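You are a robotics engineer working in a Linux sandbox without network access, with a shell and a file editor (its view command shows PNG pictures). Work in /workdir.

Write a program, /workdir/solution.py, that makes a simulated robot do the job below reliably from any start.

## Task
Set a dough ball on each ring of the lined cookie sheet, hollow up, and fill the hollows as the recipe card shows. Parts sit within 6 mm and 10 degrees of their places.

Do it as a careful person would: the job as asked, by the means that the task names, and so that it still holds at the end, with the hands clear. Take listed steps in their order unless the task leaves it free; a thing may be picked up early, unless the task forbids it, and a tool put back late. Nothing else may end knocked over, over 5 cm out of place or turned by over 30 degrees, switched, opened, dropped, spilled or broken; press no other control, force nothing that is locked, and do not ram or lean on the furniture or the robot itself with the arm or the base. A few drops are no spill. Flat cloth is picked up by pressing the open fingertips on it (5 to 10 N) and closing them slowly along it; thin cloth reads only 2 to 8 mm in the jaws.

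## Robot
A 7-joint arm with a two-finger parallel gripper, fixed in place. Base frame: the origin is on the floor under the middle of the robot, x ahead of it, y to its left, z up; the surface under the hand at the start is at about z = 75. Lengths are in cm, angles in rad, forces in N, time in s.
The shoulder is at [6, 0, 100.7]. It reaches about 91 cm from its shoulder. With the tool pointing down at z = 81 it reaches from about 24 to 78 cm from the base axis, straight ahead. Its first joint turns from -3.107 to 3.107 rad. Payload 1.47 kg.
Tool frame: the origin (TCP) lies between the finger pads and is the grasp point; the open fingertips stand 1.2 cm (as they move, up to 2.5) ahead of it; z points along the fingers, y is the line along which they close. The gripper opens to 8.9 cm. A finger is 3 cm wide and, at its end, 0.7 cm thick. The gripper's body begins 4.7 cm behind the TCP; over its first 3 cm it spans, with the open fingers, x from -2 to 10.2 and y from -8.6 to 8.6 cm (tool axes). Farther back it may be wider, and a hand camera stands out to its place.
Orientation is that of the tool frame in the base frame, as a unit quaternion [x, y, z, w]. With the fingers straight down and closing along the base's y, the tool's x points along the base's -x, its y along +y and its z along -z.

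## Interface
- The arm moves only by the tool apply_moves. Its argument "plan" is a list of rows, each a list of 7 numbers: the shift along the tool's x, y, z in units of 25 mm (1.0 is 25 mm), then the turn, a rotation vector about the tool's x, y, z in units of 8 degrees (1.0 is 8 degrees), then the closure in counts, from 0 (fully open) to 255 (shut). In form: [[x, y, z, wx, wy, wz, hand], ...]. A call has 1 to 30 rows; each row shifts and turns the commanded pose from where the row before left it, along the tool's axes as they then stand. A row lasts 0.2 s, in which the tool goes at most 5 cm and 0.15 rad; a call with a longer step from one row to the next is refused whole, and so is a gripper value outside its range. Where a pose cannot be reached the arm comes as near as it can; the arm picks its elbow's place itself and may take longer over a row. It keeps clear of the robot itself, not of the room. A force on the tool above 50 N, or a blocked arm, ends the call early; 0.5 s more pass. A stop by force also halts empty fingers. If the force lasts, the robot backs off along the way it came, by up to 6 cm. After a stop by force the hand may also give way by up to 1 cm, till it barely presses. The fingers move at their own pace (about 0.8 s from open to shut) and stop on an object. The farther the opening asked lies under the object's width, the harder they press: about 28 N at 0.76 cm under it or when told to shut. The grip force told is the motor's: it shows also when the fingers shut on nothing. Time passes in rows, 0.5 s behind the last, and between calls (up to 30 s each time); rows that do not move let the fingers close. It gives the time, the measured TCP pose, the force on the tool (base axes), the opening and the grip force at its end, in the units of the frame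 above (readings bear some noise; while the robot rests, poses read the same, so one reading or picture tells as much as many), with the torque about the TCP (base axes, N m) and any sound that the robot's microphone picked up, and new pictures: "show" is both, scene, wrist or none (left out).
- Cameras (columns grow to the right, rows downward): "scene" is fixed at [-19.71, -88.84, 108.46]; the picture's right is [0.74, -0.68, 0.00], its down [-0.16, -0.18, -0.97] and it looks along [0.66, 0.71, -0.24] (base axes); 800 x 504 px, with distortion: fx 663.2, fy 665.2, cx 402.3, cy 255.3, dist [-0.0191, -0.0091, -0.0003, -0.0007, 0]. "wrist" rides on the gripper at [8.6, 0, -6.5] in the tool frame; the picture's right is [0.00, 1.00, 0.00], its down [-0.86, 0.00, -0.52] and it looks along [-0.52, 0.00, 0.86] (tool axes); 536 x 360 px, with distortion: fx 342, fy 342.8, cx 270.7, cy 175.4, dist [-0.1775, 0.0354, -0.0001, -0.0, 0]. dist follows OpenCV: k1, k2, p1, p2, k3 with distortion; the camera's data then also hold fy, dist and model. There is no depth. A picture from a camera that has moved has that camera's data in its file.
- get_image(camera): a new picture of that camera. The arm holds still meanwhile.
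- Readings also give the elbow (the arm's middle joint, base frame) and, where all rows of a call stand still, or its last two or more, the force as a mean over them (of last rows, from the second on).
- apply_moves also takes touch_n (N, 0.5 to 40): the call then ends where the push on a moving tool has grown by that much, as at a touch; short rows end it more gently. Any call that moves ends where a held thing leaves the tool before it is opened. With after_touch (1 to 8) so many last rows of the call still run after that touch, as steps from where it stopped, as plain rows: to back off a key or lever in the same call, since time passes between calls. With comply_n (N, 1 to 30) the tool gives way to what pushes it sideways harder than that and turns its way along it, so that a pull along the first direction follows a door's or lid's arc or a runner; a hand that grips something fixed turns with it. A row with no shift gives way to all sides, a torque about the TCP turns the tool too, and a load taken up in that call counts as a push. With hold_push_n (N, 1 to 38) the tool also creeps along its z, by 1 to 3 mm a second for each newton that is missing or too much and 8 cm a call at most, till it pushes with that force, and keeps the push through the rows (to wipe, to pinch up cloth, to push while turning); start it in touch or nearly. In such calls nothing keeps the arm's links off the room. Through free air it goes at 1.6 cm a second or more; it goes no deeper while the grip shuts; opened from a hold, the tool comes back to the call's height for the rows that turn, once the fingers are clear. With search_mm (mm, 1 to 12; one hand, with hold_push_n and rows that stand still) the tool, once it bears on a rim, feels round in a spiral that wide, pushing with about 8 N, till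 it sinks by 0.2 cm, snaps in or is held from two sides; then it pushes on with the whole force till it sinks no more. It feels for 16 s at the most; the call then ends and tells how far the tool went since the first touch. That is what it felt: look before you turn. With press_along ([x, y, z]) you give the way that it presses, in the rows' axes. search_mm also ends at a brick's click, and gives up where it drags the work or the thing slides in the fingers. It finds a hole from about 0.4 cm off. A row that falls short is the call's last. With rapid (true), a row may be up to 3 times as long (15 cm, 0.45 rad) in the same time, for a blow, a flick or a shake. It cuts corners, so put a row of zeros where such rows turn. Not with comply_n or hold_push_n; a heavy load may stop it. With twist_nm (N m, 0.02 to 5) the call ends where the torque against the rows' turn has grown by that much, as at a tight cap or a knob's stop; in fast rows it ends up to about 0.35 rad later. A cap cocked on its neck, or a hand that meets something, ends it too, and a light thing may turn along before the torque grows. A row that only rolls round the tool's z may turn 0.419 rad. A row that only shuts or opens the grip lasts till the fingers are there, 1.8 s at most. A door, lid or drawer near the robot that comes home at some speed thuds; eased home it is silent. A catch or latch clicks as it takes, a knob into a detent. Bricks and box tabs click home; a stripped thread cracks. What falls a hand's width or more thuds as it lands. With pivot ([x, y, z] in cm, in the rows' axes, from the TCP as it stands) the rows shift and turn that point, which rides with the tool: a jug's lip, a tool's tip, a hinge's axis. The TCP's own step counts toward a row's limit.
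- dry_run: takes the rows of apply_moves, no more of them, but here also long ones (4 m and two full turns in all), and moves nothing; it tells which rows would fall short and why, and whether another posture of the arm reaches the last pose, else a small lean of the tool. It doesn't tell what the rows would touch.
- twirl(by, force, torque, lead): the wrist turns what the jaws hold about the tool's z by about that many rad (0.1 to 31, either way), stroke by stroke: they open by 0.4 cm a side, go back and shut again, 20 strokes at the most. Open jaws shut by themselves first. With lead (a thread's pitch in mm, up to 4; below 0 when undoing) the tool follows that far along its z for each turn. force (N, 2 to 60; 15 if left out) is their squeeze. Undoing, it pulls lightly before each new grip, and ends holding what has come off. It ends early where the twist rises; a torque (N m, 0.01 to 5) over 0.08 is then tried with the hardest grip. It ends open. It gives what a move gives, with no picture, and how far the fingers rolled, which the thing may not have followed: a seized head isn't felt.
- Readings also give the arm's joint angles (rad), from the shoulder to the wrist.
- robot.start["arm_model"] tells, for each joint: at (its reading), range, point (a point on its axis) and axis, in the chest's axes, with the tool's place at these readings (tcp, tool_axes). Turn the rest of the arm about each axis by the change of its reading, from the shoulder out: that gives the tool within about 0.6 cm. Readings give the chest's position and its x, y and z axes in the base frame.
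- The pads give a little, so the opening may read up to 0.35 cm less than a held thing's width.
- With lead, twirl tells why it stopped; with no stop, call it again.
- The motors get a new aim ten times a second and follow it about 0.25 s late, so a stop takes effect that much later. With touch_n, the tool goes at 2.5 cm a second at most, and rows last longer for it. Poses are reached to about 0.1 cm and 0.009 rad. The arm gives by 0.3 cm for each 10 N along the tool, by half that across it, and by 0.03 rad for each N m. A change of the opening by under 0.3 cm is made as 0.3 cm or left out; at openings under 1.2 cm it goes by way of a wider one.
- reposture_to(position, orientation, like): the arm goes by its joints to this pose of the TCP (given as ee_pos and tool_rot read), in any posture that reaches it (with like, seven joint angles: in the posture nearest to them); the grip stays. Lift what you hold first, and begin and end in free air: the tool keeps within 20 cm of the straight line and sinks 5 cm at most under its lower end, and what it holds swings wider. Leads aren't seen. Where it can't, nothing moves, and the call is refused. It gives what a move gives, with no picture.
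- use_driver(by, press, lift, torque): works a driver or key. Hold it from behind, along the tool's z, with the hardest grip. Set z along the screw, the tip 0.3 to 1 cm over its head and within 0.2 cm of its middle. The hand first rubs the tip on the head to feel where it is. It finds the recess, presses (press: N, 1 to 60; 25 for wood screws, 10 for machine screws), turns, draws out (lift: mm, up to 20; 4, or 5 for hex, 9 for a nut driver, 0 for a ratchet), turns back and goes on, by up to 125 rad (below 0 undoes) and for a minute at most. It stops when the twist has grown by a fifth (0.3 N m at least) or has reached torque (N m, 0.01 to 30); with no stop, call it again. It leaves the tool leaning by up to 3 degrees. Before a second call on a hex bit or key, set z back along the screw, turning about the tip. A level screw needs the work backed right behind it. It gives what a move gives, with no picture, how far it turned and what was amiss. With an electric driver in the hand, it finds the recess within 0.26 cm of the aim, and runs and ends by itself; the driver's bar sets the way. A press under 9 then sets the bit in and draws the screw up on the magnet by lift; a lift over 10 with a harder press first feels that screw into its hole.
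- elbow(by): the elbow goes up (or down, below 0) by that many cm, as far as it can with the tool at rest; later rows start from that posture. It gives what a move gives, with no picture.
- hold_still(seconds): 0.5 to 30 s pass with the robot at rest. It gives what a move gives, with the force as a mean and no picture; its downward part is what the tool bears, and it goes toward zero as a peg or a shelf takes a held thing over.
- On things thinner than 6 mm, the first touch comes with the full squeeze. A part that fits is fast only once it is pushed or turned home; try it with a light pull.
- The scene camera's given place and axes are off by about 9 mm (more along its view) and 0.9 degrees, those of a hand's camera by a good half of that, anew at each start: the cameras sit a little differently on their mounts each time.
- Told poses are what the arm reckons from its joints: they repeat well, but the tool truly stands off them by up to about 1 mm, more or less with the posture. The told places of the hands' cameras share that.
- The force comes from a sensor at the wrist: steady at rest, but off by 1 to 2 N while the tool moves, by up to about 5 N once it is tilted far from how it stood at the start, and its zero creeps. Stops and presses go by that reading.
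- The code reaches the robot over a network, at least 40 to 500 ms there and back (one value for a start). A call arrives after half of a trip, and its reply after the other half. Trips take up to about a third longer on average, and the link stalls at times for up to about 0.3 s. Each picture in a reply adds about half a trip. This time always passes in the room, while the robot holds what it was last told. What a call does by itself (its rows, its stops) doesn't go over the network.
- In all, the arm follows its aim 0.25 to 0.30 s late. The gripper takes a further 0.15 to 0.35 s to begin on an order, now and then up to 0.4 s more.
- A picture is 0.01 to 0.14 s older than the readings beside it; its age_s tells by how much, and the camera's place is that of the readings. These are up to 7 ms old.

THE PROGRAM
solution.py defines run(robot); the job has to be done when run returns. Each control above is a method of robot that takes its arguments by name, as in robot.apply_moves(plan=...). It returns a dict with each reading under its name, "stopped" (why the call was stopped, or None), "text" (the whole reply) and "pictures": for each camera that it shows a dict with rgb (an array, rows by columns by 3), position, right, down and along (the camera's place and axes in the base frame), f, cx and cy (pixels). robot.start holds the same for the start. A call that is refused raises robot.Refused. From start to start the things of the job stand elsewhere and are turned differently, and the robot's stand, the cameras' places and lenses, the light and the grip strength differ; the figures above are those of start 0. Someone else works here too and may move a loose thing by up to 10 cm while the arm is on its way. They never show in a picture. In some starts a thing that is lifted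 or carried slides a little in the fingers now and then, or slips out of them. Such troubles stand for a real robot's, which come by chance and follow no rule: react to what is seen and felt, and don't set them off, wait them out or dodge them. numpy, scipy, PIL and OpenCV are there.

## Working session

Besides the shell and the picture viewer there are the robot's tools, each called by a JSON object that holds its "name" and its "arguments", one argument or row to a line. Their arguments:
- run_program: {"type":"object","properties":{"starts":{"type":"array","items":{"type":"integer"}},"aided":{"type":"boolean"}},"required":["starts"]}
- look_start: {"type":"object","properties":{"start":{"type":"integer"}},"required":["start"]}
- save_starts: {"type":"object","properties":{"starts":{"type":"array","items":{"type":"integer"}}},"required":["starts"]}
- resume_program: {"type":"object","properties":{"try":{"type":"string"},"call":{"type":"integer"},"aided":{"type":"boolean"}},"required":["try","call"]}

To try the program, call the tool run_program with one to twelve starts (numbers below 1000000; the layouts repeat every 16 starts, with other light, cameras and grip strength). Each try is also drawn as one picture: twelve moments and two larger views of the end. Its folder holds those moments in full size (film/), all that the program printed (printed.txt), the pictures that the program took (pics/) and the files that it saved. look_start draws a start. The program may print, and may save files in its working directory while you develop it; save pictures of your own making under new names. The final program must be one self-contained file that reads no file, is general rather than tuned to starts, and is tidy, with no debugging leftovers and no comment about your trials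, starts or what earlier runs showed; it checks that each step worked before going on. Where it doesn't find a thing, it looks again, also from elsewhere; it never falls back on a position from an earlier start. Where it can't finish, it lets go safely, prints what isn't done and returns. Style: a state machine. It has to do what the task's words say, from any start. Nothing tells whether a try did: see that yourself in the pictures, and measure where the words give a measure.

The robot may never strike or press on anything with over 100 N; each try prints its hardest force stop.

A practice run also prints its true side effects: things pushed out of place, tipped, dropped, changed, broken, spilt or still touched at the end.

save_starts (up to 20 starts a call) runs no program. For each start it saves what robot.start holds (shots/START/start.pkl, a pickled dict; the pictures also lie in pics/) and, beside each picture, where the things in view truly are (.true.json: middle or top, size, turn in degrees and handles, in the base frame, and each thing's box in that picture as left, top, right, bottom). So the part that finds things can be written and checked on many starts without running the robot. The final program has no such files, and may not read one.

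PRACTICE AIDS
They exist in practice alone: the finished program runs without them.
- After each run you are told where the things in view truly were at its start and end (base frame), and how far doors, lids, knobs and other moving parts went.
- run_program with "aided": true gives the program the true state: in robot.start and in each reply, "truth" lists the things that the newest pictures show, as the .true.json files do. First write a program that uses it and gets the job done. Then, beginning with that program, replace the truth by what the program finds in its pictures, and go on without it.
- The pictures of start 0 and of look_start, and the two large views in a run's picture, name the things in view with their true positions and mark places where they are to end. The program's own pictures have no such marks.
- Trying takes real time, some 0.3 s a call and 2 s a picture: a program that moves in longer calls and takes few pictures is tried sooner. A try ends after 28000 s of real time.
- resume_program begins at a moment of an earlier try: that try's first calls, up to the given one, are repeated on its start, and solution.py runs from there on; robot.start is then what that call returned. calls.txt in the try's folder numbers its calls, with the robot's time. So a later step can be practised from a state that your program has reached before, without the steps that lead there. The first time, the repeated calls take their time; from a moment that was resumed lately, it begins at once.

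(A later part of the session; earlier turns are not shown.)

```bash
cd /workdir && ls && wc -l src/*.py solution.py && cat build.sh && ls runs | tail -5
```

```text
ax.py
build.sh
ch.pkl
ch.py
collect.py
cu.py
dev.py
ed.py
ends.py
evalt.py
ex.py
exp1.py
exp2.py
exp3.py
grasps.py
hooks.py
lib0.py
mk.py
mont.py
pics
runs
shots
sol_v1_final.py
solution.py
src
src_bak21
src_v1
start0
summ.py
t.py
t2.py
t3.py
v
v.png
   332 src/a_base.py
   145 src/b_sheet.py
   409 src/c_things.py
   146 src/d_plan.py
   572 src/e_job.py
  1671 solution.py
  3275 total
#!/bin/bash
cd /workdir
python - "$@" <<'P'
import glob,sys
s='\n'.join(open(f).read() for f in sorted(glob.glob('src/[a-y]_*.py')))
if 'final' not in sys.argv: s+=open('hooks.py').read()
open('solution.py','w').write(s)
P
python -c "import ast;ast.parse(open('/workdir/solution.py').read())"
026_start15
027_start1
027_start10
027_start11
027_start2
```

```bash
cd /workdir && cat src/e_job.py
```

```text
# ---------------------------------------------------------------- what lies on the table

RINGS = range(len(PATTERN))
SEATED_Z = LINER_Z + DOUGH.half_height
RIDE = 1.4              # from a ball's middle up to that of the filling in its hollow
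MOST_MISSES = 6
MOST_LOOKS = 12


class Table:
    """What is known of the table, and which thing should go where next."""

    def __init__(self, sheet):
        self.sheet = sheet
        self.recipe = self.card = self.platter = self.board = None
        self.things = []
        self.vacated = []
        self.upright = set()
        self.looks = [0] * len(RINGS)

    @property
    def balls(self):
        return [t for t in self.things if t.kind is DOUGH]

    @property
    def fillings(self):
        return [t for t in self.things if t.kind is not DOUGH]

    def on_sheet(self, thing):
        return np.all(np.abs(self.sheet.local(thing.centre)) < SHEET_HALF - 0.9)

    def ball_on(self, ring):
        """The dough ball that sits on this ring as it should, or None."""
        return next((t for t in self.balls if apart(t.centre, self.sheet.rings[ring]) < t.slack
                     and t.centre[2] < SEATED_Z + 0.3), None)

    def rider(self, ball, within=1.8):
        """The filling that lies on this ball, or None."""
        return ball and next((t for t in self.fillings if apart(t.centre, ball.centre) < within), None)

    def filling_on(self, ring):
        """The filling that lies in this ring's hollow as it should, or None."""
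        filling = self.rider(self.ball_on(ring), 0.45)
        if filling and filling.kind is self.recipe[ring] and apart(filling.centre, self.sheet.rings[ring]) < 0.48:
            return filling
        return None

    def hollow(self, ring):
        """The place for the middle of this ring's filling."""
        return at_height((2 * self.ball_on(ring).centre + self.sheet.rings[ring]) / 3, SEATED_Z + RIDE)

    def resting_heights(self, thing):
        """The heights that a thing's middle could have here, lying flat."""
        if thing.kind is not DOUGH:
            under = [ball.centre[2] + RIDE for ball in self.balls if apart(ball.centre, thing.centre) < 1.8]
            if under:
                return under
        grounds = [LINER_Z]
        if not self.on_sheet(thing):
            edges = [(slab.distance(thing.centre), slab.top) for slab in (self.platter, self.board) if slab]
            grounds = [top for edge, top in edges if edge < 0.6] + [TABLE_Z] * all(edge > 0.1 for edge, _ in edges)
            grounds += [BOARD_Z] * (self.board is None) + [PLATTER_Z] * (self.platter is None)
        return [z + min(thing.kind.half_height, 0.8 if thing.kind is not DOUGH else np.inf) for z in grounds]

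    def settle(self, thing):
        """Fit a thing anew as lying flat, where its height says that it does; False if it cannot be real."""
        z = min(self.resting_heights(thing), key=lambda z: abs(z - thing.centre[2]))
        slack = 0.75 if thing.kind is not DOUGH else 0.4 if self.on_sheet(thing) else 0.2
        if abs(z - thing.centre[2]) < slack and thing.tilt < 0.6:
            flat = Thing(thing.kind, at_height(thing.centre, z))
            thing.centre, thing.axis = fitted(flat, thing.views, (1.0, 1.0, 0.005), reaches=(0.25, 0.15)).centre, UP
            return True
        return self.sheet.local(thing.centre)[1] < BACK_LINE - 2

    def update(self, views, right_away, half):
        """Note anew what lies in a square of the table."""
        centre, reach = self.sheet.point(right_away), half * np.abs(self.sheet.axes[0]).sum()

        def inside(thing):
            return np.abs(self.sheet.local(thing.centre) - right_away).max() < half

        balls = find_dough(views, centre, reach)
        fillings = find_fillings(views, centre, reach)
        for ball in balls:
            if ball.tilt < 0.45 or self.on_sheet(ball):
                fillings += find_fillings(views, ball.centre, 1.5, (ball.centre[2] + RIDE - TABLE_Z,))
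        self.platter = find_platter(views, centre, 26) or self.platter
        self.board = self.board or find_board(views, self.sheet, balls)
        before, self.things = self.things, [t for t in self.things if not inside(t)]
        for thing in balls + distinct(fillings, 1.2):
            if inside(thing) and self.card.distance(thing.centre) > 0.3 and self.settle(thing):
                for old in before:
                    if old.kind is thing.kind and apart(old.centre, thing.centre) < thing.kind.radius:
                        thing.misses, thing.confirmed = old.misses, old.doubted
                        self.things = [t for t in self.things if t is not old]
                self.things.append(thing)

    def surroundings(self, spot, thing, floor=TABLE_Z):
        return Surroundings(spot, self.sheet, (self.platter, self.board, self.card),
                            [t for t in self.things if t is not thing], floor)

    def plan_pick(self, thing, now):
        """The grip with which to take a thing, coming from the pose now."""
        on_board = thing.kind is DOUGH and thing.centre[2] > TABLE_Z + 1.38 and not self.on_sheet(thing)
        around = self.surroundings(thing.centre, thing, BOARD_Z if on_board else TABLE_Z)
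        return plan_grip(thing.centre, thing.kind, pick_seats(thing.kind), None, around, now, thing.misses)

    def plan_place(self, thing, grip, goal, now):
        """The release that leaves a held thing at the goal: a ball level, a filling with the fingers off the dough."""
        axes = (grip.pose.axes.T @ thing.axis, UP) if thing.kind is DOUGH else None
        if goal[2] > SEATED_Z + DOUGH.half_height:
            fingertips_below = tip_length(thing.kind.hold) - grip.offset[2]
            goal = at_height(goal, max(goal[2], SEATED_Z + DOUGH.half_height + fingertips_below))
        return plan_grip(goal, thing.kind, [(grip.offset, 0.0)], axes, self.surroundings(goal, thing), now)

    def parking(self, kind):
        """A place that such a thing was taken from and that is free now, or None."""
        free = [at for was, at in self.vacated if (was is DOUGH) == (kind is DOUGH)
                and all(apart(at, t.centre) > kind.radius + t.kind.radius + 1.5 for t in self.things)]
        return min(free, key=lambda at: apart(at, self.sheet.point((0, -4))), default=None)

    def turning_spot(self):
        """A free place on the platter, where a filling can be stood up, or None."""
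        if self.platter is None:
            return None
        spots = [at_height(self.platter.centre + (right, -1.5) @ self.sheet.axes, PLATTER_Z + 0.8)
                 for right in (0, -2.5, 2.5, -5)]
        rooms = [min(9.0, *(apart(spot, t.centre) for t in self.things)) for spot in spots]
        return spots[np.argmax(rooms)] if max(rooms) > 4.0 else None

    def ring_to_examine(self):
        """A ring whose filling has not been seen upright and is still worth a look, or None."""
        return next((ring for ring in RINGS if ring not in self.upright and self.looks[ring] < MOST_LOOKS), None)

    def reluctance(self, thing):
        """Things that were missed before, or that lie among the tall things, come last."""
        return 20 * len(thing.misses) + 100 * (self.sheet.local(thing.centre)[1] > BACK_LINE - 1)

    def next_move(self, now):
        """The next thing to move and the place for its middle; either is None if it is not known."""
        balls = [t for t in self.balls if t not in map(self.ball_on, RINGS) and len(t.misses) < MOST_MISSES]
        settled = [*map(self.filling_on, RINGS), *(self.rider(ball, 0.9) for ball in balls)]
        fillings = [t for t in self.fillings if t not in settled and len(t.misses) < MOST_MISSES]
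        bare = [ring for ring in RINGS if not self.ball_on(ring)]
        empty = [ring for ring in RINGS if ring not in bare and not self.rider(self.ball_on(ring))]
        strays = [t for t in fillings if self.on_sheet(t)]
        if strays:
            return self.clear_stray(strays[0], empty, now)
        return self.next_ball(balls, bare) if bare else self.next_filling(fillings, empty)

    def next_ball(self, balls, bare):
        """The nearest ball, for the ring it almost sits on, or else for the farthest, so as to pass over no ball."""
        if not balls:
            return None, None
        rings = self.sheet.rings
        ball = min(balls, key=lambda t: apart(t.centre, rings[bare]).min() + self.reluctance(t))
        rider = self.rider(ball)
        bare = [ring for ring in bare if rider and self.recipe[ring] is rider.kind] or bare
        gaps = apart(ball.centre, rings[bare])
        return ball, at_height(rings[bare[gaps.argmin() if self.on_sheet(ball) else gaps.argmax()]], SEATED_Z)

    def next_filling(self, fillings, empty):
        """A filling for the empty hollow that is nearest to them all, so as to pass over no other empty one."""
        pairs = [(t, ring) for t in fillings for ring in empty if t.kind is self.recipe[ring]]
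        if not pairs:
            return None, None
        middle = np.mean([t.centre for t in fillings], 0)
        thing, ring = min(pairs, key=lambda p: apart(self.sheet.rings[p[1]], middle) - p[0].fit + self.reluctance(p[0]))
        return thing, self.hollow(ring)

    def clear_stray(self, stray, empty, now):
        """Take a filling off the liner or out of a wrong place on a ball, first moving a ball that hems it in."""
        grip = self.plan_pick(stray, now)
        near = [ball for ball in self.balls if 1.8 < apart(ball.centre, stray.centre) < 5.5]
        if near and (grip is None or grip.room < 0.15 or grip.cost > 4.5):
            return min(near, key=lambda t: apart(t.centre, stray.centre)), self.parking(DOUGH)
        own = [ring for ring in RINGS if self.rider(self.ball_on(ring)) is stray]
        rings = [ring for ring in own + empty if self.recipe[ring] is stray.kind]
        if not rings:
            return stray, self.parking(stray.kind)
        return stray, self.hollow(min(rings, key=lambda ring: apart(self.sheet.rings[ring], stray.centre)))

    def not_done(self):
        return [f"ring {ring + 1} lacks its {self.recipe[ring].name if self.ball_on(ring) else 'dough ball'}"
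                for ring in RINGS if not self.filling_on(ring)]


# ---------------------------------------------------------------- the job

CARRY_Z = TABLE_Z + 7.3
CLEAR_Z = TABLE_Z + 18.0
HIGH_Z = TABLE_Z + 33.0
TOUCH = 3.0
FAINT = 0.5             # empty fingers read less than this

# Viewpoints: where to look (to the right and away, from the middle), the camera's height, its swing and pitch.
CALIBRATION_VIEWS = ((((0, 0), 36, -0.35, 0.3), ((0, -2), 32, -1.9, 0.3)),
                     (((0, -6), 15, -3.0, CAMERA_PITCH), ((-6, -3), 15, -2.0, CAMERA_PITCH),
                      ((7, -3), 15, -1.2, CAMERA_PITCH), ((0, 0), 15, -0.25, CAMERA_PITCH)))
SCAN_VIEWS = (((0, -3), 34, -0.3), ((-7, 0), 27, -1.3), ((7, 0), 27, -1.8), ((0, 3), 32, -3.0), ((6, 0), 27, -4.6))


class State(Enum):
    FIND_SHEET = auto()
    CALIBRATE = auto()
    READ_CARD = auto()
    SURVEY = auto()
    CHOOSE = auto()
    APPROACH = auto()
    GRASP = auto()
    CARRY = auto()
    SET_DOWN = auto()
    CHECK = auto()
    EXAMINE = auto()
    TILT = auto()
    SEARCH = auto()
    INSPECT = auto()
    RECOVER = auto()
    FINISH = auto()


MOST_VISITS = {State.FIND_SHEET: 4, State.READ_CARD: 3, State.SURVEY: 4,
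               State.SEARCH: 30, State.INSPECT: 6, State.RECOVER: 8}


class Job:
    """The state machine. Each state is a method that returns the next state."""

    def __init__(self, robot):
        self.arm = Arm(robot)
        self.table = None
        self.thing = self.goal = self.grip = self.place = self.ring = None
        self.holding = self.inspected = self.righting = False
        self.held_up_in = None
        self.visits = dict.fromkeys(State, 0)

    def run(self):
        state = State.FIND_SHEET
        while state is not None:
            self.visits[state] += 1
            if self.visits[state] > MOST_VISITS.get(state, 150):
                state = State.FINISH
            try:
                state = getattr(self, state.name.lower())()
            except (Blocked, self.arm.robot.Refused) as trouble:
                print(f"Held up in {state.name}: {trouble}")
                if state is not State.RECOVER:
                    self.held_up_in = state
                state = None if state is State.FINISH else State.RECOVER

    # Moving and looking

    def way_to(self, goal):
        """Up, across and down to a pose; low down, the hand turns only in front of the tall things."""
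        start = self.arm.pose
        z = max(start.point[2], goal.point[2])
        way = [start.at_z(z), goal.at_z(z)]
        if z > CLEAR_Z:
            way = [start.at_z(max(start.point[2], CLEAR_Z)), *(pose.drawn_in() for pose in way)]
        if self.table and z < CLEAR_Z and abs(goal.heading - start.heading) > 0.4:
            sheet = self.table.sheet
            way[1:1] = [pose.shifted(-sheet.axes[1] * max(sheet.local(pose.point)[1], 0)) for pose in way]
        return way + [goal]

    def view_from(self, pose):
        """A picture from this pose, or from as near to it as the arm comes."""
        arm = self.arm
        if not arm.move(*self.way_to(pose), gap=None if self.holding else FULL_GAP) and arm.reading["stopped"]:
            raise Blocked(arm.reading["stopped"])
        return arm.look()

    def look_for_rings(self, spot, height):
        return match_pattern(ring_centres(self.view_from(viewpoint(spot, height, -0.35))))

    def scan(self, right_away, half):
        """Look at a square of the table from several sides and note what lies there."""
        views = [self.view_from(viewpoint(self.table.sheet.point(np.add(right_away, shift)), height, swing))
                 for shift, height, swing in SCAN_VIEWS]
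        self.table.update(views, right_away, half)
        return views

    def spot(self, view, thing):
        """The thing as a close view shows it at about its known place, or None."""
        if thing.kind is DOUGH:
            seen = fitted(Thing(DOUGH, thing.centre, thing.axis), [view], (1.0, 1.0, 0.02), 0.15 * (thing.tilt > 0))
            return seen if seen.fit > 0.6 else None
        near = find_fillings([view], thing.centre, 1.2, (thing.centre[2] - TABLE_Z,), expected=True)
        return min((t for t in near if t.kind is thing.kind), key=lambda t: apart(t.centre, thing.centre), default=None)

    def lose(self, where):
        """The thing is not where it was thought to be: go and search around this place."""
        self.holding = False
        self.thing.centre, self.thing.doubted = at_height(where, self.thing.centre[2]), True
        return State.SEARCH

    # Gripping

    def take_hold(self, kind):
        """Shut the fingers till they press as hard as this kind needs; False if they get no steady hold."""
        arm, steady = self.arm, False
        for gap in kind.closings:
            if arm.gap < gap + 0.5:
                arm.set_gap(gap + 1.0)      # the fingers make no small steps
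            steady = arm.shut_to(gap)
            if not steady or arm.squeeze > kind.squeeze:
                break
        return steady and arm.squeeze > 2 * FAINT

    def still_held(self):
        """A faint squeeze is read again, and then put to the test by shutting a little more."""
        arm = self.arm
        for _ in range(2):
            if arm.squeeze < FAINT:
                arm.move(arm.pose)
        if arm.squeeze < FAINT:
            arm.shut_to(max(arm.gap - 0.32, 1.22))
        return arm.squeeze >= FAINT

    def put_back(self):
        """Let go of the held thing where it was taken from."""
        arm, grip = self.arm, self.grip
        arm.move(*self.way_to(grip.pose.shifted(3.0 * UP)))
        arm.move(grip.pose, step=0.2, touch=TOUCH)
        arm.set_gap(grip.gap)
        self.holding = False

    # The states

    def find_sheet(self):
        """Look over the table, sector by sector, until the sheet's rings are seen."""
        arm = self.arm
        arm.travel(arm.pose.at_z(max(arm.pose.point[2], HIGH_Z)))
        arm.reposture(viewpoint(SHOULDER + 43 * direction(0.0), 42, -0.35))
        for reach, bearing in product((43, 55), (0.0, 0.6, -0.6, 1.2, -1.2)):
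            sheet, count = self.look_for_rings(SHOULDER + reach * direction(bearing), 42)
            if count > 3.5:
                sheet, count = self.look_for_rings(sheet.centre, 36)
            if count > 7.5:
                self.table = Table(sheet)
                return State.CALIBRATE
        return State.FINISH

    def calibrate(self):
        """Measure the sheet's place and the camera's mounting on the rings."""
        arm, sheet, mount, views = self.arm, self.table.sheet, self.arm.mount, []
        tries = self.visits[State.CALIBRATE] - 1
        for group in CALIBRATION_VIEWS:
            views += [self.view_from(viewpoint(sheet.point(at), height + tries, swing - 0.15 * tries, pitch))
                      for at, height, swing, pitch in group]
            sheet, mount, slack = calibrate(views, sheet, mount)
            if slack > 4.0:
                return State.FIND_SHEET
        for view in views:
            view.remount(mount)
        self.table.sheet, arm.mount, arm.liner = sheet, mount, liner_colour(views[:2], sheet)
        return State.READ_CARD

    def read_card(self):
        """Read the card, from further places if need be."""
        table = self.table
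        for aside, back, z in product((0, -8, 8), (20, 26), (100, 96)):
            target = table.sheet.point((aside, 19))
            heading = min(table.sheet.facing, azimuth(target) - 0.3)
            pose = Pose(at_height(target - direction(heading) * back, z), heading, lean_toward(heading, 0.42))
            reading = read_card(self.view_from(pose), table.sheet)
            if reading:
                table.recipe, table.card = reading
                return State.SURVEY
        return State.FINISH

    def survey(self):
        """Note the things left of the sheet, on it and right of it; if some are missing, look wider."""
        first = self.visits[State.SURVEY] <= 2
        for right in (-34, 0, 32) if first else (-48, -22, 4, 30, 52):
            self.scan((right, -3 if first else 2), 18 if first else 20)
        return State.CHOOSE

    def search(self):
        """Look all around the place where the thing was lost."""
        right, away = self.table.sheet.local(self.thing.centre)
        self.scan((right, min(away, 6)), 15)
        return State.CHOOSE

    def choose(self):
        """Choose the next thing and its place."""
        table, self.ring, self.righting = self.table, None, False
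        if not table.not_done():
            self.ring = table.ring_to_examine()
            if self.ring is not None:
                self.thing = table.filling_on(self.ring)
                return State.EXAMINE
            return State.FINISH if self.inspected else State.INSPECT
        self.inspected = False
        table.upright = {ring for ring in table.upright if table.filling_on(ring)}
        self.thing, self.goal = table.next_move(self.arm.pose)
        return State.SURVEY if self.thing is None or self.goal is None else State.APPROACH

    def approach(self):
        """Hover over the thing and check that it still lies there."""
        arm, thing = self.arm, self.thing
        self.grip = self.table.plan_pick(thing, arm.pose)
        if self.grip is None:
            thing.misses.append(arm.pose.heading)
            return State.CHOOSE
        arm.travel(*self.way_to(self.grip.pose.shifted(HOVER * UP)), gap=self.grip.gap + 0.8)
        view = arm.look()
        seen = self.spot(view, thing)
        if seen is None or apart(seen.centre, thing.centre) > (0.6 if thing.kind is DOUGH else 0.9):
            return State.GRASP if thing.confirmed else self.lose(thing.centre)
        if thing.kind is not DOUGH:
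            seen = fitted(thing, thing.views + [view], (1.0, 1.0, 0.01), reaches=(0.3, 0.2))
        thing.centre = seen.centre
        self.grip = self.table.plan_pick(thing, arm.pose) or self.grip
        return State.GRASP

    def grasp(self):
        """Lower the fingers about the thing and shut them."""
        arm, grip, thing = self.arm, self.grip, self.thing
        hover = grip.pose.shifted(HOVER * UP)
        thing.confirmed = False
        arm.travel(*self.way_to(hover), grip.pose.shifted(3.2 * UP), step=1.5, gap=grip.gap)
        around = arm.move(grip.pose, step=0.2, touch=TOUCH)
        if not around:
            # The fingertips met something: take the thing from just above that, if they still reach its middle.
            stretch = tip_length(thing.kind.hold) - tip_length(grip.gap)
            short = arm.pose.point[2] + stretch + 0.1 - grip.pose.point[2]
            around = tip_length(thing.kind.hold) - grip.offset[2] - short > 0.1
            if around:
                arm.travel(grip.pose.shifted(short * UP))
                grip.offset = grip.offset + short * UP
        if around:
            self.holding = self.take_hold(thing.kind)
            if self.holding:
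                if thing.tilt == 0 and not self.table.on_sheet(thing) and thing.centre[2] > PLATTER_Z + 0.5:
                    self.table.vacated.append((thing.kind, thing.centre))
                return State.TILT if self.righting else State.CARRY
            arm.set_gap(grip.gap)
        thing.misses.append(grip.pose.heading)
        arm.travel(hover, step=1.0)
        return self.lose(thing.centre)

    def carry(self):
        """Take the thing over its place and check that it is still held and the sheet still there."""
        arm, table, thing, grip = self.arm, self.table, self.thing, self.grip
        self.place = table.plan_place(thing, grip, self.goal, arm.pose)
        z = max(CARRY_Z, grip.pose.point[2] + 1.5)
        arrived = arm.move(arm.pose.at_z(z), step=0.6)
        if arrived and self.still_held():
            arrived = arm.move(*self.way_to(self.place.pose.at_z(z)), step=2.0)
        if not self.still_held():
            return self.lose(arm.pose.point)
        if not arrived:
            return State.CARRY
        view = arm.look()
        if not lies_still(view, table.sheet):
            self.put_back()
            return State.FIND_SHEET
        expected = view.tool_point + view.tool_axes @ grip.offset
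        held = fitted(Thing(thing.kind, expected), [view], (1.0, 1.0, 0.02), 0.5 * (thing.kind is DOUGH))
        slid = (held.centre - expected) @ view.tool_axes[:, 0]
        if held.fit > 0.7 and abs(slid) > 0.35:
            self.place.pose = self.place.pose.shifted(-0.7 * slid * self.place.pose.axes[:, 0])
        return State.SET_DOWN

    def set_down(self):
        """Lower the thing till it stands or touches, and let go."""
        arm, place, thing = self.arm, self.place, self.thing
        arm.travel(place.pose.at_z(arm.pose.point[2]))
        if arm.move(place.pose.shifted(1.0 * UP), step=0.3, touch=TOUCH):
            arm.move(place.pose, step=0.1, touch=TOUCH)
        arm.set_gap(place.gap)
        self.holding = False
        rider = self.table.rider(thing) if thing.kind is DOUGH else None
        if rider:
            rider.centre, rider.views = self.goal + RIDE * UP, []
        thing.centre, thing.axis, thing.misses, thing.views = self.goal, UP, [], []
        arm.travel(arm.pose.shifted(2.5 * UP), step=0.7)
        return State.CHECK

    def check(self):
        """See where the thing came to lie; if that is off its place, it is chosen again."""
        arm, thing = self.arm, self.thing
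        arm.travel(Pose(thing.centre + (2.0 + HOVER) * UP, arm.pose.heading), gap=7.0)
        seen = self.spot(arm.look(), thing)
        if seen is None:
            return self.lose(thing.centre)
        thing.centre, thing.views, thing.slack = seen.centre, seen.views, 0.3
        arm.raise_elbow()
        return State.CHOOSE if self.ring is None else State.EXAMINE

    def examine(self):
        """See from close by whether a filling stands upright; if not, it goes to the platter and is turned there."""
        arm, table, thing, views = self.arm, self.table, self.thing, []
        table.looks[self.ring] += 1
        for pose in plan_close_ups(thing.centre, table.sheet):
            arm.travel(*self.way_to(pose.shifted(3 * UP)), gap=PEEK_GAP)
            arm.travel(pose, step=1.0)
            views.append(arm.look())
        arm.travel(arm.pose.shifted(3 * UP))
        arm.raise_elbow()
        seen = fitted(thing, views, (1.0, 1.0, 0.002), reaches=(0.35, 0.25)) if views else None
        axis = seen and filling_axis(views, seen)
        if axis is None:
            table.looks[self.ring] += 3
            return self.lose(thing.centre)
        thing.centre, thing.axis, thing.views = seen.centre, axis, views
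        upright, in_hollow = axis[2] > np.cos(0.15), table.on_sheet(thing)
        if upright and in_hollow:
            table.upright.add(self.ring)
        self.goal = table.turning_spot() if in_hollow else thing.centre
        if self.goal is None:
            table.looks[self.ring] = MOST_LOOKS
        if upright or table.looks[self.ring] >= MOST_LOOKS:
            return State.CHOOSE
        self.righting, self.inspected = not in_hollow, False
        if in_hollow:
            return State.APPROACH
        self.grip, self.place = plan_righting(thing, table.sheet)
        return State.GRASP

    def tilt(self):
        """Lean the hand back with the filling, set it down like that and let it settle on its base."""
        arm, place = self.arm, self.place
        above = place.pose.shifted(2.2 * UP)
        arm.travel(arm.pose.shifted(2.2 * UP), step=0.6)
        arm.travel(Pose(arm.pose.point, above.heading), above)
        held = self.still_held()
        if held:
            arm.travel(place.pose.shifted(1.0 * UP), step=0.5)
            arm.move(place.pose, step=0.1, touch=TOUCH)
        arm.set_gap(place.gap)
        self.holding, self.thing.axis = False, UP
        arm.travel(above.shifted(UP), step=0.7)
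        arm.travel(Pose(above.point + 4.0 * UP, above.heading))
        return State.CHECK if held else self.lose(self.thing.centre)

    def inspect(self):
        """Look over the whole sheet before calling the job done."""
        self.inspected = np.mean([lies_still(view, self.table.sheet) for view in self.scan((0, 0), 16)]) > 0.5
        return State.CHOOSE if self.inspected else State.FIND_SHEET

    def recover(self):
        """After a blocked move: back off upward and take up the job again."""
        arm = self.arm
        arm.move(arm.pose.shifted(4.0 * UP), step=0.5)
        if self.ring is not None:
            self.table.looks[self.ring] += 4
        if self.holding:
            return State.CARRY
        arm.move(arm.pose.at_z(max(arm.pose.point[2], HIGH_Z)))
        arm.reposture(viewpoint(SHOULDER + 43 * direction(azimuth(arm.pose.point)), 42, -1.5))
        if self.held_up_in in (State.APPROACH, State.GRASP, State.SET_DOWN, State.CHECK):
            self.thing.misses.append(self.grip.pose.heading)
            return self.lose(self.thing.centre)
        return self.lose(self.thing.centre) if self.held_up_in in (State.EXAMINE, State.TILT) else self.held_up_in

    def finish(self):
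        """Tell what is not done, let go of anything held and lift the hand clear."""
        arm, table = self.arm, self.table
        lacking = table.not_done() if table and table.recipe else ["the sheet or the card was not found"]
        if not lacking:
            lacking = [f"the filling on ring {ring + 1} may not stand upright" for ring in set(RINGS) - table.upright]
        for line in lacking:
            print(f"Not done: {line}.")
        if self.holding:
            self.put_back()
        arm.move(arm.pose.at_z(max(arm.pose.point[2], CLEAR_Z + 5)))


def run(robot):
    Job(robot).run()
```

```bash
cd /workdir && cat src/d_plan.py
```

```text
# ---------------------------------------------------------------- planning a grip

BACK_LINE = 14.0        # behind this line, counted from the sheet's middle, stand the card and other tall things
HOVER = 6.0
SWINGS = np.arange(-5.9, -0.3, 0.08)
LEANS = (0, 0.08, 0.16, 0.24, 0.32, 0.42, -0.2)
MOST_LEAN = 1.25
PEEK_GAP = 5.0
CLOSE_UPS = ((0.8, 0.45), (0.85, 0.3))      # the line of sight off the vertical, and the hand's lean
HAND_BODY = np.array([(x, side * y, z) for side in (-1, 1) for x, y, z in
                      ((-2, 7.5, -4.7), (2, 7.5, -4.7), (10.2, 4.5, -4.7), (12, 4.5, -8), (-4.5, 3, -12))])


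@dataclass
class Grip:
    """A planned grip or release.

    It holds the pose in which the fingers shut or open, their opening when clear, the thing's middle in the
    tool frame, the room that is left beside the fingers, and how awkward it all is.
    """
    pose: Pose
    gap: float
    offset: np.ndarray
    room: float
    cost: float


def finger_points(gap):
    """Points on the ends and outer sides of both fingers, in the tool frame."""
    tip, inner = tip_length(gap), gap / 2
    return np.array([(x, side * (inner + out), tip - back) for side in (-1, 1) for x in np.linspace(-1.5, 1.5, 5)
                     for out, back in ((0, 0), (0.75, 0), (0.75, 1.3), (1.5, 2.6))])


class Surroundings:
    """What the hand has to keep clear of near one spot."""

    def __init__(self, spot, sheet, slabs, things, floor):
        self.sheet, self.floor = sheet, floor
        base = Slab(sheet.centre, sheet.axes, SHEET_HALF, LINER_Z)
        rim = Slab(sheet.centre, sheet.axes, SHEET_HALF, RIM_Z, wall=1.2)
        self.slabs = [slab for slab in (base, rim, *slabs) if slab is not None and slab.distance(spot) < 7]
        self.things = [thing for thing in things if apart(thing.centre, spot) < 9]

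    def room(self, points):
        """How far points stay from it all. Height counts threefold, since it is known better."""
        z = points[..., 2]
        room = 3 * (z - self.floor)
        for slab in self.slabs:
            room = np.minimum(room, np.maximum(slab.distance(points), 3 * (z - slab.top)))
        for thing in self.things:
            room = np.minimum(room, np.maximum(apart(points, thing.centre) - thing.kind.radius, 3 * (z - thing.top)))
        return room

    def body_cost(self, points):
        """The price of bringing the hand's body low, among the tall things or near the robot's column."""
        intrusion = np.maximum.reduce([self.sheet.local(points)[..., 1] - BACK_LINE + 1.0,
                                       14.0 - apart(points, np.zeros(3)),
                                       4 * (TABLE_Z + 5.0 - points[..., 2])])
        return 0.3 * np.maximum(intrusion, 0).max(-1) ** 2


def plan_grip(centre, kind, seats, axes, around, now, shunned=()):
    """The best pose for the fingers about a thing whose middle is at centre, or None if none is in reach.

    seats lists (the thing's middle in the tool frame, a price). axes holds the thing's axis in the tool frame and
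    in the room, or is None if its tilt does not matter. Headings near the shunned ones cost more.
    """
    out = azimuth(centre)
    headings = out + SWINGS
    upright = np.array([Pose(centre, heading).axes for heading in headings])
    options = [np.tile(lean_toward(out, amount), (len(headings), 1)) for amount in LEANS]
    if axes is not None:
        swing = np.cross(upright @ axes[0], axes[1])
        level = unit(swing) * np.arcsin(np.linalg.norm(swing, axis=1, keepdims=True).clip(0, 1))
        options += [part * level for part in (0.3, 0.5, 0.7, 1.0) if np.abs(level).max() > 0.02]
    base = 0.04 * np.abs(headings - now.heading)
    for heading in shunned:
        base = base + 6 * np.exp(-(wrapped(2 * (headings - heading)) / 0.7) ** 2)
    best = None
    for leans in options:
        tools = Rotation.from_rotvec(leans).as_matrix() @ upright
        price = base + 2 * np.linalg.norm(leans, axis=1)
        if axes is not None:
            price = price + 6 * np.arccos(np.clip(tools @ axes[0] @ axes[1], -1, 1))
        if best is not None and price.min() > best.cost:
            continue
        poses = [Pose(centre - 2 * tool[:, 2], heading, lean) for tool, heading, lean in zip(tools, headings, leans)]
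        price = np.where([pose.in_reach() and pose.shifted(HOVER * UP).in_reach() for pose in poses], price, np.inf)
        for (offset, seat_price), margin in product(seats, kind.margins):
            gap = 2 * (kind.radius + margin)
            points = np.concatenate([finger_points(gap), finger_points(kind.hold), HAND_BODY]) - offset
            fingers, body = np.split(centre + points @ tools.transpose(0, 2, 1), [-len(HAND_BODY)], axis=1)
            room = np.minimum(around.room(fingers).min(1), margin - 0.1)
            cost = price + seat_price + 16 * np.maximum(0.55 - room, 0) ** 2 + around.body_cost(body)
            i = cost.argmin()
            if cost[i] < (np.inf if best is None else best.cost):
                best = Grip(Pose(centre - tools[i] @ offset, headings[i], leans[i]), gap, offset, room[i], cost[i])
    return best


def pick_seats(kind):
    """The places between the fingers where a thing may be taken, each with its price."""
    tip = tip_length(kind.hold)
    if kind is DOUGH:
        return [(np.array([0.0, 0.0, tip - depth]), 4 * (0.65 - depth)) for depth in (0.65, 0.5, 0.35, 0.2)]
    return [(np.array([x, 0.0, tip - depth]), 0.9 * x * x + 12 * (0.45 - depth) ** 2)
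            for x in (0, -0.35, 0.35, -0.7, 0.7, -1.0, 1.0) for depth in (0.45, 0.3, 0.15, -0.1)]


def close_up(centre, heading, sight, lean):
    """The pose whose camera sees a filling this far off the vertical, from as near as the hand can come over it."""
    pose = Pose(centre, heading, lean_toward(heading, lean))
    height = 1.4 - np.min((np.r_[finger_points(PEEK_GAP), HAND_BODY] - CAMERA_AT) @ pose.axes[2])
    return pose.shifted(height * (UP - np.tan(sight) * direction(heading)) - pose.axes @ CAMERA_AT)


def plan_close_ups(centre, sheet):
    """Three close views of a filling, from sides as different as the reach and the tall things allow."""
    poses = []
    for swing in SWINGS[::4]:
        for sight, lean in CLOSE_UPS:
            pose = close_up(centre, azimuth(centre) + swing, sight, lean)
            hand = pose.point + np.r_[finger_points(PEEK_GAP), HAND_BODY] @ pose.axes.T
            if pose.in_reach() and pose.shifted(3 * UP).in_reach() and sheet.local(hand)[:, 1].max() < BACK_LINE:
                poses.append(pose)
                break
    return max(combinations(poses, 3), default=poses,
               key=lambda trio: min(abs(wrapped(a.heading - b.heading)) for a, b in combinations(trio, 2)))


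def plan_righting(thing, sheet):
    """The grip from above and the leaning release that turn a filling's top upward.

    The fingers take it by the corner that comes to be lowest, with its top toward the hand's camera.
    The hand leans back over the table's front edge, well out of the arm's plane, so that the wrist can follow.
    """
    out, gap = azimuth(thing.centre), 2 * (thing.kind.radius + 0.6)
    away = out + np.copysign(1.05, wrapped(sheet.facing - out))
    offset = np.array([-1.0, 0.0, tip_length(thing.kind.hold) - 0.4])
    swing = wrapped(np.arctan2(thing.axis[1], thing.axis[0]) - out) - np.pi
    take = Pose(thing.centre, out + np.clip(swing, SWINGS[0], SWINGS[-1]))
    lean = min(np.arccos(thing.axis[2]), MOST_LEAN)
    leave = Pose(thing.centre + 0.1 * UP, away - np.pi, lean_toward(away, lean))
    return [Grip(pose.shifted(-pose.axes @ offset), gap, offset, 0.5, 0.0) for pose in (take, leave)]
```

{"name": "run_program", "arguments": {
  "starts": [8,6,13,4,33,15],
  "aided": true
}}

```text
start 8: the program ran to its end; ended at 1779 s after 846 calls; force stops 0; side effects: none; picture: runs/028_start8/film.png
truly, at the start (base frame, cm): lined cookie sheet middle [55.1, 27.6, 75.7], turned -45.0 degrees; thumbprint dough ball middle [10.4, 52.1, 76.5], turned -12.0 degrees; thumbprint dough ball middle [22.0, 46.7, 77.2], turned 2.0 degrees; thumbprint dough ball middle [45.2, 49.0, 76.8], turned -99.0 degrees; thumbprint dough ball middle [22.0, 56.5, 77.2], turned 96.0 degrees; thumbprint dough ball middle [25.2, 37.6, 76.8], turned -121.0 degrees; thumbprint dough ball middle [34.3, 60.8, 76.6], turned -125.0 degrees; thumbprint dough ball middle [33.0, 36.1, 77.2], turned -142.0 degrees; thumbprint dough ball middle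 [36.6, 41.8, 77.2], turned -29.0 degrees; thumbprint dough ball middle [36.6, 51.6, 77.2], turned 18.0 degrees; hazelnut middle [59.6, 7.3, 75.7], turned 49.0 degrees; candied cherry middle [65.8, -5.4, 75.8], turned 174.0 degrees; white chocolate drop middle [82.0, -7.1, 75.8], turned 32.0 degrees; white chocolate drop middle [77.7, 12.1, 75.8], turned 80.0 degrees; hazelnut middle [69.3, -7.9, 75.7], turned 5.0 degrees; candied cherry middle [73.8, 2.5, 76.6], turned -29.0 degrees
truly, at the end (base frame, cm): lined cookie sheet middle [55.1, 27.6, 75.7], turned -45.0 degrees; thumbprint dough ball middle [47.2, 35.4, 76.6], turned -28.0 degrees; thumbprint dough ball middle [50.6, 23.0, 76.6], turned -24.0 degrees; thumbprint dough ball middle [55.7, 17.7, 76.6], turned -132.0 degrees; thumbprint dough ball middle [54.5, 37.3, 76.6], turned 154.0 degrees; thumbprint dough ball middle [59.8, 32.1, 76.6], turned -157.0 degrees; thumbprint dough ball middle [52.5, 30.2, 76.6], turned -158.0 degrees; thumbprint dough ball middle [64.9, 26.8, 76.6], turned -148.0 degrees; thumbprint dough ball middle [45.6, 28.4, 76.6], turned 165.0 degrees; thumbprint dough ball middle [63.0, 19.7, 76.6], turned -19.0 degrees; thumbprint dough ball middle [57.7, 24.9, 76.6], turned 16.0 degrees; hazelnut middle [54.5, 37.3, 78.0], turned -33.0 degrees; candied cherry middle [59.8, 32.1, 78.0], turned 116.0 degrees; white chocolate drop middle [62.8, 19.7, 78.0], turned 14.0 degrees; white chocolate drop middle [45.5, 28.3, 78.0], turned 92.0 degrees; hazelnut middle [52.5, 30.3, 78.0], turned -176.0 degrees

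start 6: the program ran to its end; ended at 1812 s after 776 calls; force stops 0; side effects: none; picture: runs/028_start6/film.png
truly, at the start (base frame, cm): lined cookie sheet middle [44.3, -25.0, 75.7], turned -90.0 degrees; thumbprint dough ball middle [29.2, 21.9, 76.9], turned -160.0 degrees; thumbprint dough ball middle [33.7, 12.0, 77.2], turned -41.0 degrees; thumbprint dough ball middle [33.9, 5.1, 77.2], turned 6.0 degrees; thumbprint dough ball middle [40.3, 19.1, 77.2], turned 53.0 degrees; thumbprint dough ball middle [33.5, -4.2, 77.2], turned -165.0 degrees; thumbprint dough ball middle [40.5, 12.2, 77.2], turned 147.0 degrees; thumbprint dough ball middle [40.8, 5.3, 77.2], turned -166.0 degrees; thumbprint dough ball middle [47.1, 19.2, 77.2], turned 100.0 degrees; thumbprint dough ball middle [47.4, -3.9, 77.2], turned 70.0 degrees; thumbprint dough ball middle [48.1, 3.2, 77.2], turned -70.0 degrees; hazelnut middle [33.8, -51.7, 76.6], turned 136.0 degrees; candied cherry middle [35.7, -66.1, 75.8], turned -152.0 degrees; white chocolate drop middle [48.3, -65.2, 75.8], turned -22.0 degrees; white chocolate drop middle [41.5, -61.4, 76.6], turned 13.0 degrees; hazelnut middle [47.8, -51.5, 75.7], turned -64.0 degrees
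truly, at the end (base frame, cm): lined cookie sheet middle [44.3, -25.0, 75.7], turned -90.0 degrees; thumbprint dough ball middle [44.3, -13.8, 76.6], turned 9.0 degrees; thumbprint dough ball middle [44.3, -21.3, 76.6], turned -42.0 degrees; thumbprint dough ball middle [50.7, -25.0, 76.6], turned -65.0 degrees; thumbprint dough ball middle [50.8, -17.5, 76.6], turned 26.0 degrees; thumbprint dough ball middle [50.8, -32.4, 76.6], turned 164.0 degrees; thumbprint dough ball middle [37.9, -25.1, 76.6], turned 131.0 degrees; thumbprint dough ball middle [44.3, -28.5, 76.6], turned -164.0 degrees; thumbprint dough ball middle [38.0, -17.5, 76.6], turned 79.0 degrees; thumbprint dough ball middle [44.3, -36.2, 76.6], turned 90.0 degrees; thumbprint dough ball middle [37.9, -32.4, 76.6], turned -76.0 degrees; hazelnut middle [37.9, -32.4, 78.0], turned 140.0 degrees; candied cherry middle [50.6, -24.9, 78.0], turned 157.0 degrees; white chocolate drop middle [37.9, -17.4, 78.0], turned -21.0 degrees; white chocolate drop middle [44.2, -36.2, 78.0], turned 10.0 degrees; hazelnut middle [50.9, -17.6, 78.0], turned 46.0 degrees

start 13: the program ran to its end; ended at 1585 s after 726 calls; force stops 0; side effects: none; picture: runs/028_start13/film.png
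truly, at the start (base frame, cm): lined cookie sheet middle [51.6, 24.1, 75.7], turned -45.0 degrees; thumbprint dough ball middle [14.6, 41.6, 76.8], turned 71.0 degrees; thumbprint dough ball middle [23.0, 59.1, 77.2], turned 72.0 degrees; thumbprint dough ball middle [19.1, 35.9, 76.7], turned 151.0 degrees; thumbprint dough ball middle [38.4, 42.3, 77.2], turned -49.0 degrees; thumbprint dough ball middle [29.1, 32.6, 77.2], turned 142.0 degrees; thumbprint dough ball middle [27.1, 44.9, 77.2], turned -39.0 degrees; thumbprint dough ball middle [17.9, 52.6, 77.2], turned 3.0 degrees; thumbprint dough ball middle [29.3, 52.1, 77.2], turned -77.0 degrees; thumbprint dough ball middle [34.0, 37.4, 77.2], turned -30.0 degrees; thumbprint dough ball middle [34.1, 47.1, 77.2], turned 17.0 degrees; hazelnut middle [58.9, -2.3, 75.9], turned -113.0 degrees; candied cherry middle [79.9, -3.6, 76.6], turned -30.0 degrees; white chocolate drop middle [64.1, 10.2, 75.8], turned -142.0 degrees; white chocolate drop middle [75.9, -10.2, 75.8], turned -130.0 degrees; hazelnut middle [67.9, 8.7, 76.6], turned -166.0 degrees
truly, at the end (base frame, cm): lined cookie sheet middle [51.6, 24.1, 75.7], turned -45.0 degrees; thumbprint dough ball middle [48.9, 26.7, 76.6], turned -161.0 degrees; thumbprint dough ball middle [43.7, 31.9, 76.6], turned 70.0 degrees; thumbprint dough ball middle [50.9, 33.8, 76.6], turned 116.0 degrees; thumbprint dough ball middle [61.3, 23.4, 76.6], turned -126.0 degrees; thumbprint dough ball middle [52.3, 14.3, 76.6], turned 136.0 degrees; thumbprint dough ball middle [56.1, 28.5, 76.6], turned -55.0 degrees; thumbprint dough ball middle [41.9, 24.8, 76.6], turned 1.0 degrees; thumbprint dough ball middle [47.1, 19.5, 76.6], turned -96.0 degrees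; thumbprint dough ball middle [59.4, 16.3, 76.6], turned -21.0 degrees; thumbprint dough ball middle [54.1, 21.4, 76.6], turned 19.0 degrees; hazelnut middle [49.3, 26.8, 78.0], turned -123.0 degrees; candied cherry middle [56.0, 28.5, 78.0], turned -113.0 degrees; white chocolate drop middle [41.9, 24.9, 78.0], turned -142.0 degrees; white chocolate drop middle [61.2, 23.4, 78.0], turned -83.0 degrees; hazelnut middle [54.2, 21.4, 78.0], turned -160.0 degrees

start 4: the program ran to its end; ended at 1673 s after 821 calls; force stops 0; side effects: none; picture: runs/028_start4/film.png
truly, at the start (base frame, cm): lined cookie sheet middle [49.3, 28.1, 75.7], turned -43.0 degrees; thumbprint dough ball middle [10.1, 52.1, 77.2], turned -46.0 degrees; thumbprint dough ball middle [10.8, 44.6, 76.7], turned -59.0 degrees; thumbprint dough ball middle [19.6, 42.2, 77.2], turned 48.0 degrees; thumbprint dough ball middle [16.9, 65.6, 76.7], turned -146.0 degrees; thumbprint dough ball middle [22.9, 33.2, 76.9], turned -151.0 degrees; thumbprint dough ball middle [37.3, 46.5, 77.2], turned -137.0 degrees; thumbprint dough ball middle [24.6, 47.0, 77.2], turned -124.0 degrees; thumbprint dough ball middle [27.7, 60.4, 76.7], turned 22.0 degrees; thumbprint dough ball middle [32.3, 41.8, 77.2], turned 4.0 degrees; thumbprint dough ball middle [29.6, 51.7, 77.2], turned 17.0 degrees; hazelnut middle [61.3, 11.7, 76.6], turned 64.0 degrees; candied cherry middle [52.7, 7.9, 75.8], turned -140.0 degrees; white chocolate drop middle [66.9, 15.6, 75.8], turned 134.0 degrees; white chocolate drop middle [78.4, -0.5, 75.8], turned -72.0 degrees; hazelnut middle [67.3, -1.8, 76.6], turned 112.0 degrees
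truly, at the end (base frame, cm): lined cookie sheet middle [49.3, 28.1, 75.7], turned -43.0 degrees; thumbprint dough ball middle [39.4, 28.5, 76.6], turned -81.0 degrees; thumbprint dough ball middle [48.3, 38.0, 76.6], turned -60.0 degrees; thumbprint dough ball middle [44.9, 23.4, 76.6], turned 25.0 degrees; thumbprint dough ball middle [41.3, 35.5, 76.6], turned -145.0 degrees; thumbprint dough ball middle [59.1, 27.6, 76.6], turned -154.0 degrees; thumbprint dough ball middle [50.2, 18.4, 76.6], turned -170.0 degrees; thumbprint dough ball middle [53.6, 32.7, 76.6], turned -144.0 degrees; thumbprint dough ball middle [46.6, 30.7, 76.6], turned -10.0 degrees; thumbprint dough ball middle [57.4, 20.5, 76.6], turned 9.0 degrees; thumbprint dough ball middle [51.9, 25.4, 76.6], turned 14.0 degrees; hazelnut middle [46.5, 30.8, 78.0], turned 59.0 degrees; candied cherry middle [53.7, 32.7, 78.0], turned 41.0 degrees; white chocolate drop middle [39.4, 28.5, 78.0], turned 122.0 degrees; white chocolate drop middle [41.4, 35.6, 78.0], turned -77.0 degrees; hazelnut middle [50.3, 18.4, 78.0], turned 109.0 degrees

start 33: the program ran to its end; ended at 1228 s after 598 calls; force stops 0; side effects: none; picture: runs/028_start33/film.png
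truly, at the start (base frame, cm): lined cookie sheet middle [44.5, 24.0, 75.7], turned -45.0 degrees; thumbprint dough ball middle [6.3, 47.9, 77.2], turned -46.0 degrees; thumbprint dough ball middle [11.1, 42.9, 77.2], turned 1.0 degrees; thumbprint dough ball middle [14.6, 35.5, 77.2], turned -46.0 degrees; thumbprint dough ball middle [10.0, 56.2, 77.2], turned -66.0 degrees; thumbprint dough ball middle [24.7, 33.1, 77.2], turned 131.0 degrees; thumbprint dough ball middle [16.2, 61.2, 77.2], turned 132.0 degrees; thumbprint dough ball middle [20.8, 42.7, 77.2], turned -124.0 degrees; thumbprint dough ball middle [20.2, 54.9, 77.2], turned 101.0 degrees; thumbprint dough ball middle [31.4, 41.9, 77.2], turned -68.0 degrees; thumbprint dough ball middle [25.8, 47.5, 77.2], turned 17.0 degrees; hazelnut middle [55.4, 4.7, 76.6], turned -110.0 degrees; candied cherry middle [59.1, -5.4, 76.6], turned 96.0 degrees; white chocolate drop middle [69.4, -9.2, 75.8], turned 135.0 degrees; white chocolate drop middle [69.6, -4.8, 76.6], turned 32.0 degrees; hazelnut middle [63.4, 12.0, 75.8], turned 31.0 degrees
truly, at the end (base frame, cm): lined cookie sheet middle [44.5, 24.0, 75.7], turned -45.0 degrees; thumbprint dough ball middle [43.7, 33.6, 76.6], turned -89.0 degrees; thumbprint dough ball middle [39.9, 19.3, 76.6], turned -34.0 degrees; thumbprint dough ball middle [49.0, 28.3, 76.6], turned -77.0 degrees; thumbprint dough ball middle [36.8, 31.6, 76.6], turned -63.0 degrees; thumbprint dough ball middle [54.2, 23.1, 76.6], turned 92.0 degrees; thumbprint dough ball middle [34.8, 24.5, 76.6], turned 98.0 degrees; thumbprint dough ball middle [47.2, 21.2, 76.6], turned -126.0 degrees; thumbprint dough ball middle [42.0, 26.6, 76.6], turned 99.0 degrees; thumbprint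 dough ball middle [52.5, 15.9, 76.6], turned -53.0 degrees; thumbprint dough ball middle [45.2, 14.0, 76.6], turned -3.0 degrees; hazelnut middle [45.2, 14.1, 78.0], turned -104.0 degrees; candied cherry middle [39.9, 19.3, 78.0], turned 97.0 degrees; white chocolate drop middle [36.7, 31.7, 78.0], turned 136.0 degrees; white chocolate drop middle [54.2, 23.2, 78.0], turned 18.0 degrees; hazelnut middle [42.0, 26.6, 78.0], turned 44.0 degrees
Not done: ring 1 lacks its hazelnut.

start 15: the program ran to its end; ended at 1468 s after 701 calls; force stops 0; side effects: none; picture: runs/028_start15/film.png
truly, at the start (base frame, cm): lined cookie sheet middle [45.3, 26.4, 75.7], turned -45.0 degrees; thumbprint dough ball middle [5.1, 51.3, 77.2], turned -113.0 degrees; thumbprint dough ball middle [13.0, 46.2, 77.2], turned 4.0 degrees; thumbprint dough ball middle [18.0, 41.4, 77.2], turned 51.0 degrees; thumbprint dough ball middle [16.2, 63.2, 77.2], turned 16.0 degrees; thumbprint dough ball middle [21.3, 34.8, 77.2], turned -28.0 degrees; thumbprint dough ball middle [34.1, 45.5, 77.2], turned 171.0 degrees; thumbprint dough ball middle [10.8, 56.9, 77.2], turned -29.0 degrees; thumbprint dough ball middle [18.5, 55.2, 77.2], turned -9.0 degrees; thumbprint dough ball middle [27.8, 41.8, 77.2], turned -27.0 degrees; thumbprint dough ball middle [27.5, 51.5, 77.2], turned 20.0 degrees; hazelnut middle [67.3, 3.0, 76.6], turned -168.0 degrees; candied cherry middle [70.2, 12.5, 75.8], turned 55.0 degrees; white chocolate drop middle [70.6, -8.8, 75.8], turned -113.0 degrees; white chocolate drop middle [64.0, -11.3, 75.8], turned -122.0 degrees; hazelnut middle [60.6, 2.1, 76.6], turned 46.0 degrees
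truly, at the end (base frame, cm): lined cookie sheet middle [45.3, 26.4, 75.7], turned -45.0 degrees; thumbprint dough ball middle [37.4, 34.3, 76.6], turned -115.0 degrees; thumbprint dough ball middle [40.9, 21.9, 76.6], turned -32.0 degrees; thumbprint dough ball middle [49.8, 31.0, 76.6], turned 26.0 degrees; thumbprint dough ball middle [35.4, 26.8, 76.6], turned -18.0 degrees; thumbprint dough ball middle [46.1, 16.6, 76.6], turned -50.0 degrees; thumbprint dough ball middle [53.2, 18.6, 76.6], turned -179.0 degrees; thumbprint dough ball middle [44.6, 36.3, 76.6], turned -66.0 degrees; thumbprint dough ball middle [42.4, 29.0, 76.6], turned -12.0 degrees; thumbprint dough ball middle [55.1, 25.7, 76.6], turned -62.0 degrees; thumbprint dough ball middle [48.0, 23.8, 76.6], turned 18.0 degrees; hazelnut middle [48.0, 23.8, 78.0], turned -171.0 degrees; candied cherry middle [40.9, 21.9, 78.0], turned 59.0 degrees; white chocolate drop middle [55.1, 25.7, 78.0], turned 146.0 degrees; white chocolate drop middle [53.2, 18.5, 78.0], turned 9.0 degrees; hazelnut middle [46.0, 16.5, 78.0], turned 50.0 degrees
```

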